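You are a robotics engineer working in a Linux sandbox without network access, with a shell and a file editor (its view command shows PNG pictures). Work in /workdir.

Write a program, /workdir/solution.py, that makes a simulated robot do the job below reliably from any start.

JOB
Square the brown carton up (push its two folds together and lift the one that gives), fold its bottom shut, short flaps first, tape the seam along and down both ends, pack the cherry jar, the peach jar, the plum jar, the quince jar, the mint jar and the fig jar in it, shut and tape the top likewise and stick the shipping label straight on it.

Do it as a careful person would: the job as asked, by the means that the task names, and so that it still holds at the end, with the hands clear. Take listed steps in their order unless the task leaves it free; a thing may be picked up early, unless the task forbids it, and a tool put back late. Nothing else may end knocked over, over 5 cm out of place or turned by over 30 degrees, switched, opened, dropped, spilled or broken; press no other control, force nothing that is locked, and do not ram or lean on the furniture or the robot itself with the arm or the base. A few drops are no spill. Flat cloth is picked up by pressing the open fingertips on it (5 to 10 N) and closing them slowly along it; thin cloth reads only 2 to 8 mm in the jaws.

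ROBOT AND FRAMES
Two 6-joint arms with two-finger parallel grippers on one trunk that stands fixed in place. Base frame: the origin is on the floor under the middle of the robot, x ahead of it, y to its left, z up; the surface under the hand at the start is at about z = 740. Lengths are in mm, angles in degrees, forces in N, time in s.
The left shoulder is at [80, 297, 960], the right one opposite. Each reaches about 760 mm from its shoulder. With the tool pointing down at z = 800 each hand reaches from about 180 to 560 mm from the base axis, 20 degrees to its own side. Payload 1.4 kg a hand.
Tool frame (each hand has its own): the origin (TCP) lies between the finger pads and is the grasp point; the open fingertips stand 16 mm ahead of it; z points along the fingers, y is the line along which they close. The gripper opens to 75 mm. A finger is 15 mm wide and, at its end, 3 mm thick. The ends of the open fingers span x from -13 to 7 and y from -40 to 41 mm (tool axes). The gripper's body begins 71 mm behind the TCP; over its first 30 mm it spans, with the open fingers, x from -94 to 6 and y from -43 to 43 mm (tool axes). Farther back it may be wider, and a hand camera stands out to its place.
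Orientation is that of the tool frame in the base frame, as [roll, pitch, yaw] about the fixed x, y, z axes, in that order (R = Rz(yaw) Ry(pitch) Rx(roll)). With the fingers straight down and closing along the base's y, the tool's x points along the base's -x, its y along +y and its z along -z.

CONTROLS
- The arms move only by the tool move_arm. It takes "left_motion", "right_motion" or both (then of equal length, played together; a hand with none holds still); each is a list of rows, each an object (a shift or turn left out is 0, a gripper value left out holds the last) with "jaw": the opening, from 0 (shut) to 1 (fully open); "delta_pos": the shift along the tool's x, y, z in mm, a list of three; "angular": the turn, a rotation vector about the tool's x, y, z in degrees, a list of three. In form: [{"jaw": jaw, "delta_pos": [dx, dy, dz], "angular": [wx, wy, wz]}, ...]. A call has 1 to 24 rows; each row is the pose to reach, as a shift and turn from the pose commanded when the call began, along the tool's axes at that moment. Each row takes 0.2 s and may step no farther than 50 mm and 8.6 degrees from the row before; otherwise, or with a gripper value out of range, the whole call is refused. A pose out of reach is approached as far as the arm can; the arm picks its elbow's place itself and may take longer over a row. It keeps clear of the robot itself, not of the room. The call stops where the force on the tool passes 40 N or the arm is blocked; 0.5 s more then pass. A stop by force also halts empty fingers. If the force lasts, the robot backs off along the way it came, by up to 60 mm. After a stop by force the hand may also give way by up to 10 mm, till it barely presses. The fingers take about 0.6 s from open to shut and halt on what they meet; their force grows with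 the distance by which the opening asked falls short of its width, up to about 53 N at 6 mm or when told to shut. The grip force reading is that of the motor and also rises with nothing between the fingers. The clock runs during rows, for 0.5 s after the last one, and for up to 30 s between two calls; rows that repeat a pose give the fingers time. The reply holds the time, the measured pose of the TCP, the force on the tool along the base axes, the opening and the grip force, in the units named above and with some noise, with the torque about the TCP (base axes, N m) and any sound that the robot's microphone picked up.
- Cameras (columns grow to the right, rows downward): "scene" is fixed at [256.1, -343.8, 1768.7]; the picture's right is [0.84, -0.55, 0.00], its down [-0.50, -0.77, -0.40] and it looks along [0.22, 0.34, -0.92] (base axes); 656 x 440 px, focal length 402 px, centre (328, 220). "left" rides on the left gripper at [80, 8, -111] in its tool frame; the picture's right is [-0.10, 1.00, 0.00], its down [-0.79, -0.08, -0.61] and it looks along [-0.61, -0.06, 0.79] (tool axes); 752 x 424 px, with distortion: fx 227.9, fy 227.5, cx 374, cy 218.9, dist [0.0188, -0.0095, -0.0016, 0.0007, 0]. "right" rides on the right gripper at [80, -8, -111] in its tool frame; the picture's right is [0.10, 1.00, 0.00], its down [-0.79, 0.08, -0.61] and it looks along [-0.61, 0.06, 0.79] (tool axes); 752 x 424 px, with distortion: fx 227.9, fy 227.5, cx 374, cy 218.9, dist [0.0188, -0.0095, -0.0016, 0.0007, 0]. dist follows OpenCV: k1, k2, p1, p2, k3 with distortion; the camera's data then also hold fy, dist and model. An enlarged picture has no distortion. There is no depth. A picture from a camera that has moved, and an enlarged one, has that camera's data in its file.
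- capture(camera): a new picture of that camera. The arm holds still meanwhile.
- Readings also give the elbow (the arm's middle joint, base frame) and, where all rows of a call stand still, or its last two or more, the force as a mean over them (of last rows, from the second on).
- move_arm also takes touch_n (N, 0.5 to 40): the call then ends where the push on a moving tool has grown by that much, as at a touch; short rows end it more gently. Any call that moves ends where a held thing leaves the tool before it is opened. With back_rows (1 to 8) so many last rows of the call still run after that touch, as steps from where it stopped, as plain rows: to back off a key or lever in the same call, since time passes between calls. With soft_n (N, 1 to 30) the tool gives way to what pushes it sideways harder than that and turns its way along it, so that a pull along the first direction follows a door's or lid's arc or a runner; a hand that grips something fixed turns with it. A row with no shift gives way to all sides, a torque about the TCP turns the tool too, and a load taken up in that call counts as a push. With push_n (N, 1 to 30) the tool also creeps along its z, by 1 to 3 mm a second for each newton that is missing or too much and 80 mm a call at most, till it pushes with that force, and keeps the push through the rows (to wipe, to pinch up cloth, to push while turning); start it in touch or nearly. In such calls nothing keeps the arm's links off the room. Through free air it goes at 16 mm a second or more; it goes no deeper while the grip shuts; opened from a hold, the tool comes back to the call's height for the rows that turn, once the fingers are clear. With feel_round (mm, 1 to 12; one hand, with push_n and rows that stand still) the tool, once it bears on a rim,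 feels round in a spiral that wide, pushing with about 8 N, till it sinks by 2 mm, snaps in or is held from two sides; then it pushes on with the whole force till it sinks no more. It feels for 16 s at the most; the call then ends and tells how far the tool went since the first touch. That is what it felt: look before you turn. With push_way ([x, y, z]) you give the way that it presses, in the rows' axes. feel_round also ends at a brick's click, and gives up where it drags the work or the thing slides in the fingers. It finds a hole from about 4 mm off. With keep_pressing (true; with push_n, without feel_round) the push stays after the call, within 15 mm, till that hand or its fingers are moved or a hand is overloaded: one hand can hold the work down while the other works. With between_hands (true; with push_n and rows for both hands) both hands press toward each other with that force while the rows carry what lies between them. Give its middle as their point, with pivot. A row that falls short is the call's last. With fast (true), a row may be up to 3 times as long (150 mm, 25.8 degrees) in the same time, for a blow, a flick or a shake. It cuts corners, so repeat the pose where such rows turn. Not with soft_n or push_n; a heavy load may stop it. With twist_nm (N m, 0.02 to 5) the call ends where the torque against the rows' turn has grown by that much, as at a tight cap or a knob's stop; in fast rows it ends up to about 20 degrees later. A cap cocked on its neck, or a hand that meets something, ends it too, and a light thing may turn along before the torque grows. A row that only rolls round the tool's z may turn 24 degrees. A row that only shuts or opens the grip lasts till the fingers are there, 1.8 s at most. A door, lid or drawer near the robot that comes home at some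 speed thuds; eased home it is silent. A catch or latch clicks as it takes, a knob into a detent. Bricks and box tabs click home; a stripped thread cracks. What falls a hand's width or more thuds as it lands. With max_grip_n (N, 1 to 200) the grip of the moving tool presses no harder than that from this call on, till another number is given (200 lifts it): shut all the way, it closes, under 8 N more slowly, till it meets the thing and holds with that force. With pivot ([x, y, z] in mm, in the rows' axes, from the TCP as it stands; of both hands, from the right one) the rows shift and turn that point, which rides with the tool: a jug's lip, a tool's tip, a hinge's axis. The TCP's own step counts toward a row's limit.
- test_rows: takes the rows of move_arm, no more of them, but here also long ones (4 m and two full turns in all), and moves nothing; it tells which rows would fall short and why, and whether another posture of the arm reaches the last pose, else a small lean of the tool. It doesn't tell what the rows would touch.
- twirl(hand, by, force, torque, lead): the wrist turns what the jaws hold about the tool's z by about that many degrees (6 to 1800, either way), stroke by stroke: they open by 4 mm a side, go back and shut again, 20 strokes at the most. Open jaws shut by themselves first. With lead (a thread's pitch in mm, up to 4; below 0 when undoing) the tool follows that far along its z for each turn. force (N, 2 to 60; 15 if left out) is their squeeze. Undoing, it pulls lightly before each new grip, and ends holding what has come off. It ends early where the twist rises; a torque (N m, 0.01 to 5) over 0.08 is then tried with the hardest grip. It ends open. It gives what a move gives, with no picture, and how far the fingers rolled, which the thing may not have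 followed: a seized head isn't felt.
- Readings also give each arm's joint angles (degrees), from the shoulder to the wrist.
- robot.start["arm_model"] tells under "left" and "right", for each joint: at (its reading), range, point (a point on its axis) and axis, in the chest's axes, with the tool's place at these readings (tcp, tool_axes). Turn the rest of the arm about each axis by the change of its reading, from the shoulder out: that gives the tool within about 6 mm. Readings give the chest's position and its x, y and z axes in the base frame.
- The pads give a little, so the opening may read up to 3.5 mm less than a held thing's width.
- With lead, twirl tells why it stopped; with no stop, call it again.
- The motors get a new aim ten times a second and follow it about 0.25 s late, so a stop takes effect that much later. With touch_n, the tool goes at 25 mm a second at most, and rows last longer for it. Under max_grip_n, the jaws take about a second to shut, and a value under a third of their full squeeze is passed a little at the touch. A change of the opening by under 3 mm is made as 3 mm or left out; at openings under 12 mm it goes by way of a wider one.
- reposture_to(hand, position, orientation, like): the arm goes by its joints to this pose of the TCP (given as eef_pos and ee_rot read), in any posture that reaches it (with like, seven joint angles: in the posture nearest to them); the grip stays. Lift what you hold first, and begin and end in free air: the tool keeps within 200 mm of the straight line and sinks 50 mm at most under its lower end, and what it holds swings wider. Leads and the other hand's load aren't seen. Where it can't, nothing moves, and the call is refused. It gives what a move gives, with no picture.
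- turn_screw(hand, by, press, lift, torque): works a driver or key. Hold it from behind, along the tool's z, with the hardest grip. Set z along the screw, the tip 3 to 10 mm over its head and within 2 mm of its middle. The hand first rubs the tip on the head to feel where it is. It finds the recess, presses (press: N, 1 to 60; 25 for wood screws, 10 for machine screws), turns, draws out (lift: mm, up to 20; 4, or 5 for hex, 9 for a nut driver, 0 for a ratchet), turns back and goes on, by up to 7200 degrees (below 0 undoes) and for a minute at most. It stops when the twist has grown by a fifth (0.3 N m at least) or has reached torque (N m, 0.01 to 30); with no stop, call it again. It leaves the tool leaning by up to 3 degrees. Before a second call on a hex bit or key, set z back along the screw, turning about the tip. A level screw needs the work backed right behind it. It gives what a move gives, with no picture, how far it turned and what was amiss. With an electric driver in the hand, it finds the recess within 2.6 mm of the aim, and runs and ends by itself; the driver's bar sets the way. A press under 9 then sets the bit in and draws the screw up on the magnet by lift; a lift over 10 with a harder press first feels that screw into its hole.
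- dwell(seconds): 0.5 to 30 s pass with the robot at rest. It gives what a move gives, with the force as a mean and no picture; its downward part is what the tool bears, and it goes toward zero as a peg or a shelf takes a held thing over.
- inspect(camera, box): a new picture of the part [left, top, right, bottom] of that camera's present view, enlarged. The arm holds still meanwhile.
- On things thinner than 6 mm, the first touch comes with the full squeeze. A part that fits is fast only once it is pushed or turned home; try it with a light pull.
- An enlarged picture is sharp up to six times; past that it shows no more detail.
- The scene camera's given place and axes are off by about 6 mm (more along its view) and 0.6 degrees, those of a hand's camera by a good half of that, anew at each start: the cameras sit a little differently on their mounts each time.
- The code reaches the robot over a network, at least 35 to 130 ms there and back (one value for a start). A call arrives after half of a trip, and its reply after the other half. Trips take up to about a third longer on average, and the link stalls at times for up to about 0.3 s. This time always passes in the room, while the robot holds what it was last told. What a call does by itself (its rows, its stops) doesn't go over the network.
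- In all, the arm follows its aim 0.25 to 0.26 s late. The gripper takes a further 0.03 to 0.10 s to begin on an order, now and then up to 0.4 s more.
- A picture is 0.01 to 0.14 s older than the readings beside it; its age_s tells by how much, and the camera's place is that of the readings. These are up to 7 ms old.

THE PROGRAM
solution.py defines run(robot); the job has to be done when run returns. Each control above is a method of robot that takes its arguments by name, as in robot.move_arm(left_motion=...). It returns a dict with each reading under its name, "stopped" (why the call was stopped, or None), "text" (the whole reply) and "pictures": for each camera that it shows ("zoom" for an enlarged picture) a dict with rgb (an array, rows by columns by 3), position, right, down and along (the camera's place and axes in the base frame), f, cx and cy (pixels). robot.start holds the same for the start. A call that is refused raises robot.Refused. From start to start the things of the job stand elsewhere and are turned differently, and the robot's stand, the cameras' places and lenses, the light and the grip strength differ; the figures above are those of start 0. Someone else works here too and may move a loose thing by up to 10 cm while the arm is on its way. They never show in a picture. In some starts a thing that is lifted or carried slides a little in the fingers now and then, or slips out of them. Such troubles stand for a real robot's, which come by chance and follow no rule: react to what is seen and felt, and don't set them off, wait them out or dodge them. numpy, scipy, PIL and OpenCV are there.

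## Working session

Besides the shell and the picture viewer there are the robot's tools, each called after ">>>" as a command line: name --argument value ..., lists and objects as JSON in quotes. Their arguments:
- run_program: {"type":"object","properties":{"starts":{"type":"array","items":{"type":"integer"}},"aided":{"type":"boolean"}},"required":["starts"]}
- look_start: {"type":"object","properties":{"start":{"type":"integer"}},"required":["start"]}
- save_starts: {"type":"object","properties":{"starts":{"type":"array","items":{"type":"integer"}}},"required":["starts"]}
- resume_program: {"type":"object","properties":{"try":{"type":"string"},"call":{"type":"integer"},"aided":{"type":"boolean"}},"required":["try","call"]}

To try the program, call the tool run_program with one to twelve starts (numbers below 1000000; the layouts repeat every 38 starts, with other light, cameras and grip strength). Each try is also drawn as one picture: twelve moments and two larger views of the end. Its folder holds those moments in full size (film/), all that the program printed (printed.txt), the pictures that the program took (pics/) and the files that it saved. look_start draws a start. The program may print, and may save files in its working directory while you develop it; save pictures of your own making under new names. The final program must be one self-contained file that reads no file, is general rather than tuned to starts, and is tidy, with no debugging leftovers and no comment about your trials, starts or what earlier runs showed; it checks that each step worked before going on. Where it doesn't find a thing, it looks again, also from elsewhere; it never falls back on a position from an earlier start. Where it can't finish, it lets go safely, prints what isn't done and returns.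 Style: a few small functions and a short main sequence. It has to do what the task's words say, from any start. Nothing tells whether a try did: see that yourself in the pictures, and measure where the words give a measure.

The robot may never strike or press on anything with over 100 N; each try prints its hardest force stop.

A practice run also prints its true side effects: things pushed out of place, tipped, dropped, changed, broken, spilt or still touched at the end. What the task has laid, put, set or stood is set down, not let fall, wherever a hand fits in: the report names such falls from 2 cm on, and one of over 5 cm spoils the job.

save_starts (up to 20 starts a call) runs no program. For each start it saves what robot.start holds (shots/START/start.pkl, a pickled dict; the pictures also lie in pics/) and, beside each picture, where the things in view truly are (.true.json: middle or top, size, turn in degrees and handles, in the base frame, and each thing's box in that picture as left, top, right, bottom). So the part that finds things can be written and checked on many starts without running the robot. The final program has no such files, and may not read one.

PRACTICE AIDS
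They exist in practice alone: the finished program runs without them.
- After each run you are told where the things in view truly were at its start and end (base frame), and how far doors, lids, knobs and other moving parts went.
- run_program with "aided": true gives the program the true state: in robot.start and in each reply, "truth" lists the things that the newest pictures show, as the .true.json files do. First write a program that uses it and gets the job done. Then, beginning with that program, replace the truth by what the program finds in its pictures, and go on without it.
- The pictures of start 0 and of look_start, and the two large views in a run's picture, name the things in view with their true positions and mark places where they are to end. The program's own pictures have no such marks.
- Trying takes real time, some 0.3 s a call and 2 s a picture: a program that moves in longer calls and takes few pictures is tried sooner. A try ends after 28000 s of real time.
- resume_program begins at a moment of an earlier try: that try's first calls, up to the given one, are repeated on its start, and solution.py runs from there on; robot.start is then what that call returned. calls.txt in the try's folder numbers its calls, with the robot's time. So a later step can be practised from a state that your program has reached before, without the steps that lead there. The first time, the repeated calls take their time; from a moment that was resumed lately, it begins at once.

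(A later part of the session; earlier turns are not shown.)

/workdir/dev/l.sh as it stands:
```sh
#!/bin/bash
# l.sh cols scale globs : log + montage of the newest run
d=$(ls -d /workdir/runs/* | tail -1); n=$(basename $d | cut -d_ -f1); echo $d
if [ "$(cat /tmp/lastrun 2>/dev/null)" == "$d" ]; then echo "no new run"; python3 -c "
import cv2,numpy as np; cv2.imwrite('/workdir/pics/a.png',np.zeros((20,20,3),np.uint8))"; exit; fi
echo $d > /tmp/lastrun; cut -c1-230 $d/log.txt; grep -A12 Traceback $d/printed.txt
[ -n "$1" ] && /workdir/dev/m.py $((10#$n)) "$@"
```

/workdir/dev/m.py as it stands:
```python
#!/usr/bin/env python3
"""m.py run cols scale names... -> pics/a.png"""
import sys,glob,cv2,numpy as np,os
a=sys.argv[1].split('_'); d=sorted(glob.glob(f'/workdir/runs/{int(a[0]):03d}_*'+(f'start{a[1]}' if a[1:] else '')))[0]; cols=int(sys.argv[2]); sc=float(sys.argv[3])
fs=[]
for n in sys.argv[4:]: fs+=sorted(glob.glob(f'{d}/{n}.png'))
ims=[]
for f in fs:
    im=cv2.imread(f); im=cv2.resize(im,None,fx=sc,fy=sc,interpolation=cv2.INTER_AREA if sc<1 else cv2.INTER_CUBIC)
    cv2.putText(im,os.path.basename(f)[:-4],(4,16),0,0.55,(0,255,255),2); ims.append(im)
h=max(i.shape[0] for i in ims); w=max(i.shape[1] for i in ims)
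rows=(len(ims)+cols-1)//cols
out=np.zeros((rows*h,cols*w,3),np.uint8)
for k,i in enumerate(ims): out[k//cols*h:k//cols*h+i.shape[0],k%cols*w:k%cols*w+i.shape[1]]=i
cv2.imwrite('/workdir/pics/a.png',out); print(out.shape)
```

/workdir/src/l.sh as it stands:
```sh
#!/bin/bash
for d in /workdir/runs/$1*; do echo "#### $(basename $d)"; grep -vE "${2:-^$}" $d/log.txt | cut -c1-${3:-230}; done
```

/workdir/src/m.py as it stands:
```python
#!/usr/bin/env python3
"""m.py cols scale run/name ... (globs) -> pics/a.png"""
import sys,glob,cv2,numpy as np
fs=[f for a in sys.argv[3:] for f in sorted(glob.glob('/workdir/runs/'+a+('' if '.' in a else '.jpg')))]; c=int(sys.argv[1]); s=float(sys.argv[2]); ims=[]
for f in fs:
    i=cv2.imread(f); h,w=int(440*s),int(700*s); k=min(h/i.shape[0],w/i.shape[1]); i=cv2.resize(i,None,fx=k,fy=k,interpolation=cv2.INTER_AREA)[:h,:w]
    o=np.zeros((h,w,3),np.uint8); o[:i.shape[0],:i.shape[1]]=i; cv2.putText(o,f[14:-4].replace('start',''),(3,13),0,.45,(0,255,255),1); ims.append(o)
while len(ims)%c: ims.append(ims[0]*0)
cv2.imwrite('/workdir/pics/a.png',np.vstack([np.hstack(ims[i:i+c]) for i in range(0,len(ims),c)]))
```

```bash
cd /workdir/src; ./l.sh 059; ./m.py 2 1 '059*/fail'
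```

```text
#### 059_start0
== 0 survey call 0 t 0
 c [470 -1 -10] b [702 -47 4] g [553 -294 4] l [538 -451 0] edge 242 [[449.0, 268.0], [310.0, 325.0], [531.0, 349.0], [346.0, 227.0], [633.0, 277.0], [632.0, 93.0]]
== 1 clear_jars call 47 t 95
 put jar l [629 96 0] -> [375 515 128] w 48.9
 put jar l [627 277 0] -> [450 485 14] w 48.7
 put jar l [533 351 0] -> [345 440 126] w 48.9
 [72] STOP stopped in row 6 (left hand): the held thing left the tool; the commanded pose is now the measured one []
FAILED Trouble('stopped in row 6 (left hand): the held thing left the tool; the commanded pose is now the measured one') move:305 < go:310 < travel:873 < put:1035 < g:1736 < store_jar:1068 < clear_jars:1080
 [73] | l [476 352 892] off [-0 0 -0] r[-0 0 0] P[0 -0 -1] w0.0 | r [277 -233 1081] off [3 2 4] r[0 -1 1] P[1 1 -1] w0.0
 [74] fail est [470 -1 -10 178 0 0 0 0] true [473 15 755] az -45 up 0.29 bbf:0 fbf:0 ftf:0 lbf:0 ltf:0 lw:2 rw:2
#### 059_start16
== 0 survey call 0 t 0
 c [440 -59 -5] b [768 -105 -1] g [589 -333 6] l [734 -506 -16] edge 330 [[454.0, 180.0], [547.0, 177.0], [500.0, 298.0], [604.0, 293.0], [680.0, 200.0], [697.0, 32.0]]
== 1 clear_jars call 47 t 96
 put jar l [607 296 0] -> [375 515 93] w 48.7
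 put jar l [546 183 0] -> [450 485 115] w 48.5
 put jar l [690 203 0] -> [375 425 -44] w 47.0
 put jar l [456 183 0] -> [450 395 30] w 48.9
 put jar l [501 299 0] -> [375 335 5] w 48.7
 put jar l [452 489 0] -> [450 485 85] w 48.7
 put jar l [449 488 0] -> [450 485 56] w 48.5
 put jar l [453 487 0] -> [450 485 42] w 48.9
 put jar l [455 487 0] -> [450 485 28] w 48.5
 put jar l [452 487 0] -> [450 485 14] w 48.5
 put jar l [453 485 0] -> [450 485 -31] w 48.5
 put jar l [456 483 0] -> [450 485 -46] w 48.7
 put jar l [451 489 0] -> [450 485 -92] w 48.5
 put jar l [455 483 0] -> [450 485 281] w 48.7
FAILED Trouble('the jars are still in the way') clear_jars:1081
 [178] | l [455 491 863] off [-0 5 -1] r[1 0 -1] P[-1 -1 2] w67.8 | r [279 -230 1082] off [4 4 4] r[1 -2 2] P[-0 -0 1] w0.0
 [179] fail est [440 -59 -5 178 0 0 0 0] true [457 -54 733] az -25 up 0.25 bbf:0 btf:0 bw:178 fbf:0 lbf:0 lw:2 rtf:-0
#### 059_start20
== 0 survey call 0 t 0
 c [326 15 -2] b [572 -36 -0] g [367 -237 4] l [378 -473 -20] edge 150 [[272.0, 354.0], [255.0, 259.0], [480.0, 266.0], [505.0, 442.0], [574.0, 236.0], [513.0, 42.0]]
== 1 clear_jars call 47 t 97
 put jar l [513 49 0] -> [375 515 95] w 49.0
 put jar l [577 240 0] -> [345 590 108] w 48.5
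 put jar l [502 448 0] -> [450 485 68] w 48.8
 put jar l [250 262 0] -> [300 485 65] w 48.8
 put jar l [481 271 0] -> [375 425 -18] w 48.5
 put jar l [457 484 0] -> [450 485 40] w 49.0
 put jar l [453 481 0] -> [450 485 -35] w 48.8
 put jar l [451 478 0] -> [450 485 -51] w 48.5
 put jar l [450 487 0] -> [450 485 -126] w 48.8
 put jar l [448 485 0] -> [450 485 239] w 48.8
 put jar l [448 486 0] -> [450 485 193] w 49.0
FAILED Trouble('the jar is not in the fingers') take:1024 < store_jar:1062 < clear_jars:1080
 [162] | l [446 449 793] off [-4 -33 -2] r[2 -0 -49] P[-1 0 0] w10.1 | r [279 -231 1084] off [4 3 6] r[1 -2 1] P[1 1 -1] w0.0
 [163] fail est [326 15 -2 178 0 0 0 0] true [342 27 720] az -14 up 0.35 bbf:0 bw:178 ftf:0 ltf:0 lw:2
#### 059_start26
== 0 survey call 0 t 0
 c [486 131 85] b [681 123 -3] g [508 -241 4] l [400 -396 -12] edge 203 [[456.0, 280.0], [508.0, 386.0], [227.0, 376.0], [399.0, 493.0], [555.0, 300.0], [291.0, 462.0]]
== 1 clear_jars call 47 t 96
 put jar l [555 307 0] -> [345 560 208] w 48.8
 put jar l [505 389 0] -> [375 410 -21] w 48.8
 put jar l [458 282 0] -> [465 440 66] w 48.8
 [80] STOP stopped in row 1 (left hand): the force on the tool passed its limit at 40 N (the readings are from after the stop); the commanded pose is now the measured one []
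FAILED Trouble('stopped in row 1 (left hand): the force on the tool passed its limit at 40 N (the readings are from after the stop); the commanded pose is now the measured one') move:305 < go:310 < grip:313 < take:1023 < store_jar
 [81] | l [487 457 807] off [-5 -5 -4] r[-2 1 0] P[1 1 1] w0.0 | r [278 -233 1082] off [3 1 4] r[0 -2 1] P[1 1 -1] w0.0
 [82] fail est [486 131 85 178 0 0 0 0] true [476 133 730] az -121 up 0.30 btf:0 bw:178 ftf:0 ltf:0 lw:2 rtf:-0
```

View /workdir/pics/a.png

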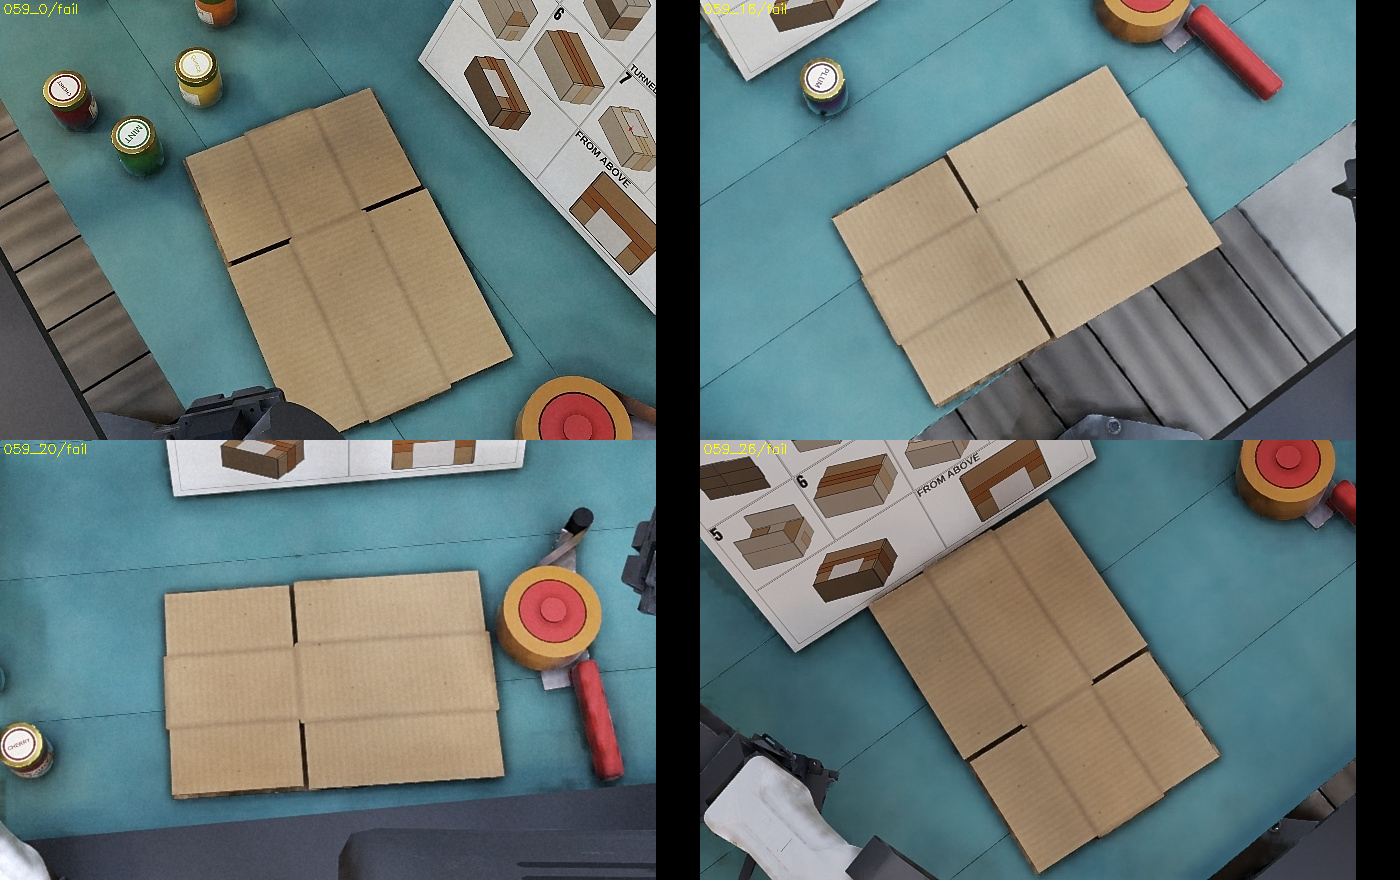

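```bash
cd /workdir/src; cat fold.py tape.py pack.py; tail -8 ../runs/059_start0/calls.txt | cut -c1-300
```

```text
# ---------------------------------------------------------------- folding the flaps

def flap_point(k, bend, off, radius):
    """A point this far off the outer face of flap k when it is bent in."""
    s, c = sincos(bend)
    crease = 111.75 * OUT[k] + 42 * Z if k % 2 else 76.75 * OUT[k] + 46 * Z
    return crease + radius * (c * Z - s * OUT[k]) + (CARD / 2 + 1 + off) * (c * OUT[k] + s * Z)


def on_short(k, bend, off=0):
    R = rot(Y, OUT[k, 0] * np.interp(bend, (0, 90, 150), (38, 35, 20))) @ frame(-Z, OUT[k])
    return held(flap_point(k, bend, off, 52), R, (np.interp(bend, (0, 60, 130), (-10, -2, 7)), 0, 16))


def on_long(k, bend, off=0, along=-50):
    return held(flap_point(k, bend, off, 57) + along * X, rot(X, -OUT[k, 1] * np.interp(bend, (0, 90), (28, 32))) @ rot(Y, -31) @ DOWN)


def on_first_long(k, bend, off=0):
    return on_long(k, bend, off, -70)


def across_shorts(height, reach=55):
    """The fingers' sloping edge lying level over the gap between the short flaps."""
    s, c = sincos(40)
    return held((-reach, 20, height), frame(-s * X - c * Z, Z), (-10, 0, 16))


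SHORTS, LONGS = {LEFT: 3, RIGHT: 1}, {LEFT: 2, RIGHT: 0}
SHORT_NEEDS = [(side, T) for side, k in SHORTS.items() for T in (raised(on_short(k, 0, 18), 30), on_short(k, 0, 18), on_short(k, 60), on_short(k, 135))]
LONG_NEEDS = [(side, on_long(k, bend, off)) for side, k in LONGS.items() for bend, off in ((0, 18), (90, 0))]
FIRST_LONG_NEEDS = [(RIGHT, across_shorts(46)), (RIGHT, across_shorts(130, 30)), (LEFT, on_first_long(0, 0, 18)), (LEFT, on_first_long(0, 90))]


def face_flaps(cell, F, finger, flaps):
    """Brings each hand's fingertips to its flap (flaps: side to k) as that stands."""
    bends = cell.room.carton.state[4:8]
    for side, k in flaps.items():
        cell.travel(side, raised(F @ finger(k, bends[k], 18), 30), jaw=0)
    confirm(cell)
    cell.move({side: [F @ finger(k, bends[k], off) for off in (15, 0)] for side, k in flaps.items()}, step=10)


def fold(cell, F, finger, flaps, bends):
    """Folds the flaps in through these bends, pushing harder or softer as the fingertips trail or lead."""
    forces = {side: max(norm(cell.arm[side].push), 3) for side in flaps}
    for bend in bends:
        s, c = sincos(bend)
        ways = {side: F[:3, :3] @ (-c * OUT[k] - s * Z) for side, k in flaps.items()}
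        cell.move({side: F @ finger(k, bend) for side, k in flaps.items()}, step=7, push={side: forces[side] * ways[side] for side in flaps})
        forces = {side: np.clip(forces[side] + 0.4 * cell.arm[side].behind() @ ways[side], 0, 18) for side in flaps}
    if max(cell.arm[side].behind() @ ways[side] for side in flaps) > 15:
        raise Trouble('a flap jams')


def leave_flaps(cell, F, finger, flaps, bend):
    """Gives the creases time to set, then lets the flaps spring back from this bend."""
    cell.call('dwell', seconds=10)
    rest = 0.64 * (bend - 8.5)
    cell.move({side: [F @ finger(k, b) for b in np.linspace(bend, rest, 4)[1:]] + [F @ finger(k, min(rest - 8, 65), 25)] for side, k in flaps.items()},
              step=12, push=dict.fromkeys(flaps, 0 * Z))
    cell.move({side: raised(cell.goal(side), 50) for side in flaps})
    cell.room.carton.state[4:8][list(flaps.values())] = rest


def check_flaps(cell, flaps, least):
    if see_carton(cell).state[4:8][list(flaps)].min() < least:
        raise Trouble('a flap is not folded')


def fold_shorts(cell, F, bend):
    face_flaps(cell, F, on_short, SHORTS)
    fold(cell, F, on_short, SHORTS, np.linspace(cell.room.carton.state[[5, 7]].min(), bend, 14)[1:])
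    leave_flaps(cell, F, on_short, SHORTS, bend)


def fold_bottom_shorts(cell):
    """They are pressed far into the empty carton, so that they stay down by themselves."""
    fold_shorts(cell, bring(cell, SHORT_NEEDS), 138)
    check_flaps(cell, (1, 3), 70)


def fold_bottom_longs(cell):
    F = bring(cell, LONG_NEEDS + TAPE_NEEDS + list(hugs(cell.room.carton)[0].items()), TAPE_BODY)
    face_flaps(cell, F, on_long, LONGS)
    fold(cell, F, on_long, LONGS, np.linspace(cell.room.carton.state[[4, 6]].min(), 90, 10)[1:])
    leave_flaps(cell, F, on_long, LONGS, 90)
    check_flaps(cell, (0, 2), 35)


def fold_top_shorts(cell):
    """They rise again over the jars, so the right hand holds them down until the first long flap is over them."""
    F, first = bring(cell, SHORT_NEEDS + FIRST_LONG_NEEDS), {LEFT: 0}
    fold_shorts(cell, F, 108)
    check_flaps(cell, (1, 3), 45)
    F = level(cell.room.carton)
    cell.travel(RIGHT, F @ across_shorts(135))
    cell.go(RIGHT, F @ across_shorts(72), step=12)
    cell.arm[RIGHT].spot = vec(-50, 0, -18)
    cell.go(RIGHT, F @ across_shorts(46), step=5, push=-8 * Z)
    face_flaps(cell, F, on_first_long, first)
    fold(cell, F, on_first_long, first, (10, 20, 30, 40))
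    cell.go(RIGHT, F @ across_shorts(70), F @ across_shorts(135, 30), push=0 * Z, step=12)
    cell.arm[RIGHT].unload()
    cell.rest(RIGHT)
    fold(cell, F, on_first_long, first, (50, 60, 70, 80, 90))
    leave_flaps(cell, F, on_first_long, first, 90)
    cell.room.carton.state[[5, 7]] = 88
    check_flaps(cell, (0,), 35)


def fold_top_longs(cell):
    """The right hand presses the first one down, and so holds the carton, while the left one folds the second."""
    F = bring(cell, LONG_NEEDS + TAPE_NEEDS, TAPE_BODY)
    face_flaps(cell, F, on_long, LONGS)
    fold(cell, F, on_long, {RIGHT: 0}, np.linspace(cell.room.carton.state[4], 90, 5)[1:])
    cell.go(RIGHT, push=-18 * Z)
    fold(cell, F, on_long, {LEFT: 2}, np.linspace(cell.room.carton.state[6], 90, 10)[1:])
    leave_flaps(cell, F, on_long, LONGS, 90)
    check_flaps(cell, (0, 2), 35)


# ---------------------------------------------------------------- taping

ROLLER, TOP = vec(104.5, -60, 29), 47.7


def gun_at(x, z, slope, y=0):
    """The gun upright over the seam, with its roller's middle here and its handle rising by slope toward the robot."""
    s, c = sincos(slope)
    return held((x, y, z), frame(-Y, vec(c, 0, -s)), ROLLER)


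def astride(bend):
    """The open fingers on both long flaps at this bend: pose and opening."""
    point = flap_point(2, bend, 0, 53)
    return held((-50, 0, point[2]), rot(Y, -20) @ DOWN, (-3, 0, 16)), 2 * point[1]


BESIDE_SEAM = held((-50, 55, TOP), rot(X, -35) @ rot(Y, -15) @ DOWN)
TAPE_WAY = [gun_at(*stop) for stop in ((148, 90, 85), (145, -10, 85), (127, 72, 83), (-105, 63, 75), (-128, 63, 48), (-136, 30, 42), (-128.5, -12, 42), (-150, 110, 70))]
TAPE_NEEDS = [(RIGHT, G @ WORK_GRIP) for G in TAPE_WAY] + [(LEFT, astride(90)[0]), (LEFT, raised(astride(50)[0], 30)), (LEFT, BESIDE_SEAM)]
TAPE_BODY = np.vstack([at(G, Gun().outline()) for G in TAPE_WAY[:3]])


def press_seam(cell, F):
    first = min(cell.room.carton.state[[4, 6]].min(), 60)
    T, opening = astride(first)
    cell.travel(LEFT, raised(F @ T, 30), jaw=opening)
    confirm(cell)
    for bend in np.linspace(first, 90, 4):
        T, opening = astride(bend)
        cell.go(LEFT, F @ T, jaw=opening, push=-0.45 * max(bend - 45, 0) * Z, step=6)
    cell.room.carton.state[4:8] = 90


def draw_tape(cell, F):
    """Rolls up the far end, along the seam and down the near end; the left hand makes way once the tape holds the flaps."""
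    def roll(*stops, push=(0, 0), step=5):
        cell.go(RIGHT, *[F @ gun_at(*stop) @ cell.arm[RIGHT].grip for stop in stops], push=F[:3, :3] @ (push[0], 0, push[1]), step=step)

    roll((148, 90, 85), (145, -10, 85), step=25)
    roll((128, -10, 85), push=(-5, 0), step=4)
    roll((128, 48, 85), push=(-5, 2), step=8)
    roll((127, 71, 83), push=(0, 3))
    roll((104, 67, 83))
    roll((96, 63, 83), push=(0, -8))
    cell.go(LEFT, raised(cell.goal(LEFT), 25), push=0 * Z, step=8)
    cell.go(LEFT, raised(F @ BESIDE_SEAM, 40), jaw=0)
    cell.go(LEFT, F @ BESIDE_SEAM, push=-12 * Z, step=8)
    roll((-105, 63, 75), push=(0, -5), step=10)
    roll((-113, 63, 55), push=(0, -2), step=8)
    roll((-128, 63, 48), (-136, 50, 42), (-136, 30, 42), step=8)
    roll((-128.5, 30, 42), push=(3, 0))
    roll((-128.5, -12, 42), push=(3, 0))
    roll((-140, -5, 45), (-145, 30, 50), (-150, 70, 60), (-150, 110, 70), step=8)
    roll((-100, 130, 70, -60), (-60, 130, 70, -120), step=12)


def tape_seam(cell):
    F = bring(cell, TAPE_NEEDS, TAPE_BODY, 1)
    take_gun(cell, [WORK_GRIP])
    cell.arm[RIGHT].spot = at(inv(cell.arm[RIGHT].grip), ROLLER)
    cell.travel(RIGHT, F @ gun_at(140, 130, 80, -110) @ cell.arm[RIGHT].grip)
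    press_seam(cell, F)
    draw_tape(cell, F)
    cell.go(LEFT, raised(F @ BESIDE_SEAM, 50), push=0 * Z, step=12)
    cell.rest(LEFT)
    put(cell, RIGHT, cell.room.gun.state, 55)
    check_flaps(cell, (0, 2), 75)


# ---------------------------------------------------------------- packing

SLOTS = [(row, end) for row in (1, -1) for end in (1, -1, 0)]


def into_slot(row, end, up=0, back=0):
    """The tool with a jar in a slot. A jar at an end goes in leaning, so that the hand clears the short flap, and rocks upright."""
    return pose((end * (45 - back), 39 * row, up - 39.7 - 4 * (end == 0)), rot(Y, -15 * end)) @ pose((25 * end, 0, 55), frame(-Z, row * Y))


def way_in(row, end):
    over = [pose((35 * end, 39 * row, height), rot(Y, -lean) @ frame(-Z, row * Y)) for height, lean in ((192, 14), (115, 4 + 6 * end))]
    return over + [into_slot(row, end, 25, 12), into_slot(row, end, 8)]


PACK_NEEDS = [(LEFT, T) for slot in SLOTS for T in way_in(*slot)]


def pack_jar(cell, row, end):
    F, room = bring(cell, PACK_NEEDS, enough=2 if cell.room.packed else 7), cell.room
    jar = max(room.jars, key=lambda jar: min(jar_grip(cell, LEFT, jar, (0,))[1], 9) - jar.state[1] / 200)
    take(cell, LEFT, jar, lambda: jar_grip(cell, LEFT, jar, (0,))[0], 68, 49)
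    way = [F @ T for T in way_in(row, end)]
    cell.travel(LEFT, way[0])
    confirm(cell)
    cell.go(LEFT, *way[1:], step=15)
    cell.go(LEFT, F @ into_slot(row, end, -1), step=4)
    cell.release(LEFT, (*at(F, (70 * end, 39 * row, 0))[:2], 0), 73 if end else 57)
    room.jars.remove(jar)
    room.packed.append(jar)
    cell.go(LEFT, F @ into_slot(row, end, 30), step=10)
    cell.go(LEFT, F @ into_slot(row, end, 45, 15), way[1], way[0])
    see_carton(cell)


def pack_jars(cell):
    while cell.room.jars:
        pack_jar(cell, *SLOTS[len(cell.room.packed)])


# ---------------------------------------------------------------- labelling

def nip(x, z, skew, y=0):
    """The fingertips here, pointing along x and 30 degrees down, to hold the label's end by its faces."""
    return held((x, y, z), rot(Y, 30) @ rot(Z, skew) @ frame(X, -Y))


def laying(skew):
    """The way that lays the drooping label on the flap, from its far end on."""
    return [nip(x, TOP + height, skew, -42) for x, height in ((0, 90), (-6, 68), (-22, 45), (-31, 28), (-39, 6))]


def dab(x, height=0):
    return held((x, -38, TOP + height), rot(X, 20) @ rot(Y, -25) @ DOWN)


def peel_label(cell, skew):
    label = cell.room.label
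    if not refind([cell.look(RIGHT, at(label.pose(), (0, 0, 75)), 260)], label):
        raise Trouble('the label is not on its feeder')
    L = label.pose()
    cell.travel(RIGHT, L @ nip(-87, 82, skew), jaw=30)
    cell.go(RIGHT, L @ nip(-40, 75, skew), step=8)
    cell.go(RIGHT, L @ nip(-37, 85, skew), step=4)
    cell.grip(RIGHT, 0)
    cell.go(RIGHT, L @ nip(-35, 115, skew), step=5)
    cell.go(RIGHT, L @ nip(-32, 155, skew), L @ nip(-45, 200, skew), step=10)


def stick_label(cell):
    label, skews = cell.room.label, (-15, 0, 15, 30)
    options = [[label.pose() @ nip(x, z, skew) for x, z in ((-87, 82), (-37, 85), (-32, 155), (-45, 200))] for skew in skews]
    skew = skews[cell.easiest(RIGHT, options, [label], 30, np.abs(vec(*skews) - 25) / 15, 8)[0]]
    F = bring(cell, [(RIGHT, T) for T in laying(skew) + [nip(-100, TOP + 60, skew, -42), dab(38), dab(-38)]], enough=4)
    peel_label(cell, skew)
    way = [F @ T for T in laying(skew)]
    cell.go(RIGHT, *sweep(RIGHT, cell.goal(RIGHT), raised(way[0], 30)), way[0])
    cell.go(RIGHT, *way[1:], step=4)
    cell.go(RIGHT, F @ nip(-41, TOP + 12, skew, -42), jaw=12, hold=2)
    cell.go(RIGHT, F @ nip(-53, TOP + 18, skew, -42), F @ nip(-76, TOP + 26, skew, -42), step=4)
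    cell.go(RIGHT, F @ nip(-100, TOP + 60, skew, -42), step=15)
    cell.travel(RIGHT, F @ dab(38, 40), jaw=0)
    for x in (38, 0, -38):
        cell.go(RIGHT, raised(cell.goal(RIGHT), 15), F @ dab(x, 15), push=0 * Z, step=8)
        cell.go(RIGHT, F @ dab(x), push=-10 * Z, step=4)
    cell.go(RIGHT, F @ dab(-38, 60), push=0 * Z)
    cell.rest()
67 163.3 s move_arm
68 163.3 s capture
69 165.4 s move_arm
70 166.9 s move_arm
71 167.9 s move_arm
72 172.1 s move_arm
73 172.9 s reposture_to
74 172.9 s inspect
```

```bash
cd /workdir/runs; ls -la --time-style=full-iso 059_start16 | head -20
```

```text
total 2236
drwxr-xr-x  4 agent agent    4096 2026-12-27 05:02:50.219660278 +0000 .
drwxr-xr-x 75 agent agent    4096 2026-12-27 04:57:25.791674848 +0000 ..
-rw-r--r--  1 agent agent    3562 1970-01-01 00:00:00.000000000 +0000 calls.txt
-rw-r--r--  1 agent agent   80963 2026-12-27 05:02:39.008714176 +0000 fail.jpg
drwxr-xr-x  2 agent agent    4096 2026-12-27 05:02:50.199660279 +0000 film
-rw-r--r--  1 agent agent 1778294 1970-01-01 00:00:00.000000000 +0000 film.png
-rw-r--r--  1 agent agent    1176 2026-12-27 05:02:39.011660782 +0000 log.txt
-rw-r--r--  1 agent agent    2732 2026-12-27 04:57:28.147509628 +0000 mark0.pkl
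-rw-r--r--  1 agent agent    4518 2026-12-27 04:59:30.245263369 +0000 mark1.pkl
-rw-r--r--  1 agent agent    4518 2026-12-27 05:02:39.133824209 +0000 mark99.pkl
drwxr-xr-x  2 agent agent    4096 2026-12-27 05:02:38.986673752 +0000 pics
-rw-r--r--  1 agent agent       0 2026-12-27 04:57:26.127674833 +0000 printed.txt
-rw-r--r--  1 agent agent   84008 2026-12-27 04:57:25.797929032 +0000 solution.py
-rw-r--r--  1 agent agent   71362 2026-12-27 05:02:39.040858979 +0000 v0.jpg
-rw-r--r--  1 agent agent   70216 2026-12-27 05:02:39.071660779 +0000 v1.jpg
-rw-r--r--  1 agent agent   70705 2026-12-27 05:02:39.101796731 +0000 v2.jpg
-rw-r--r--  1 agent agent   70940 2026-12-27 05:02:39.131697192 +0000 v3.jpg
```

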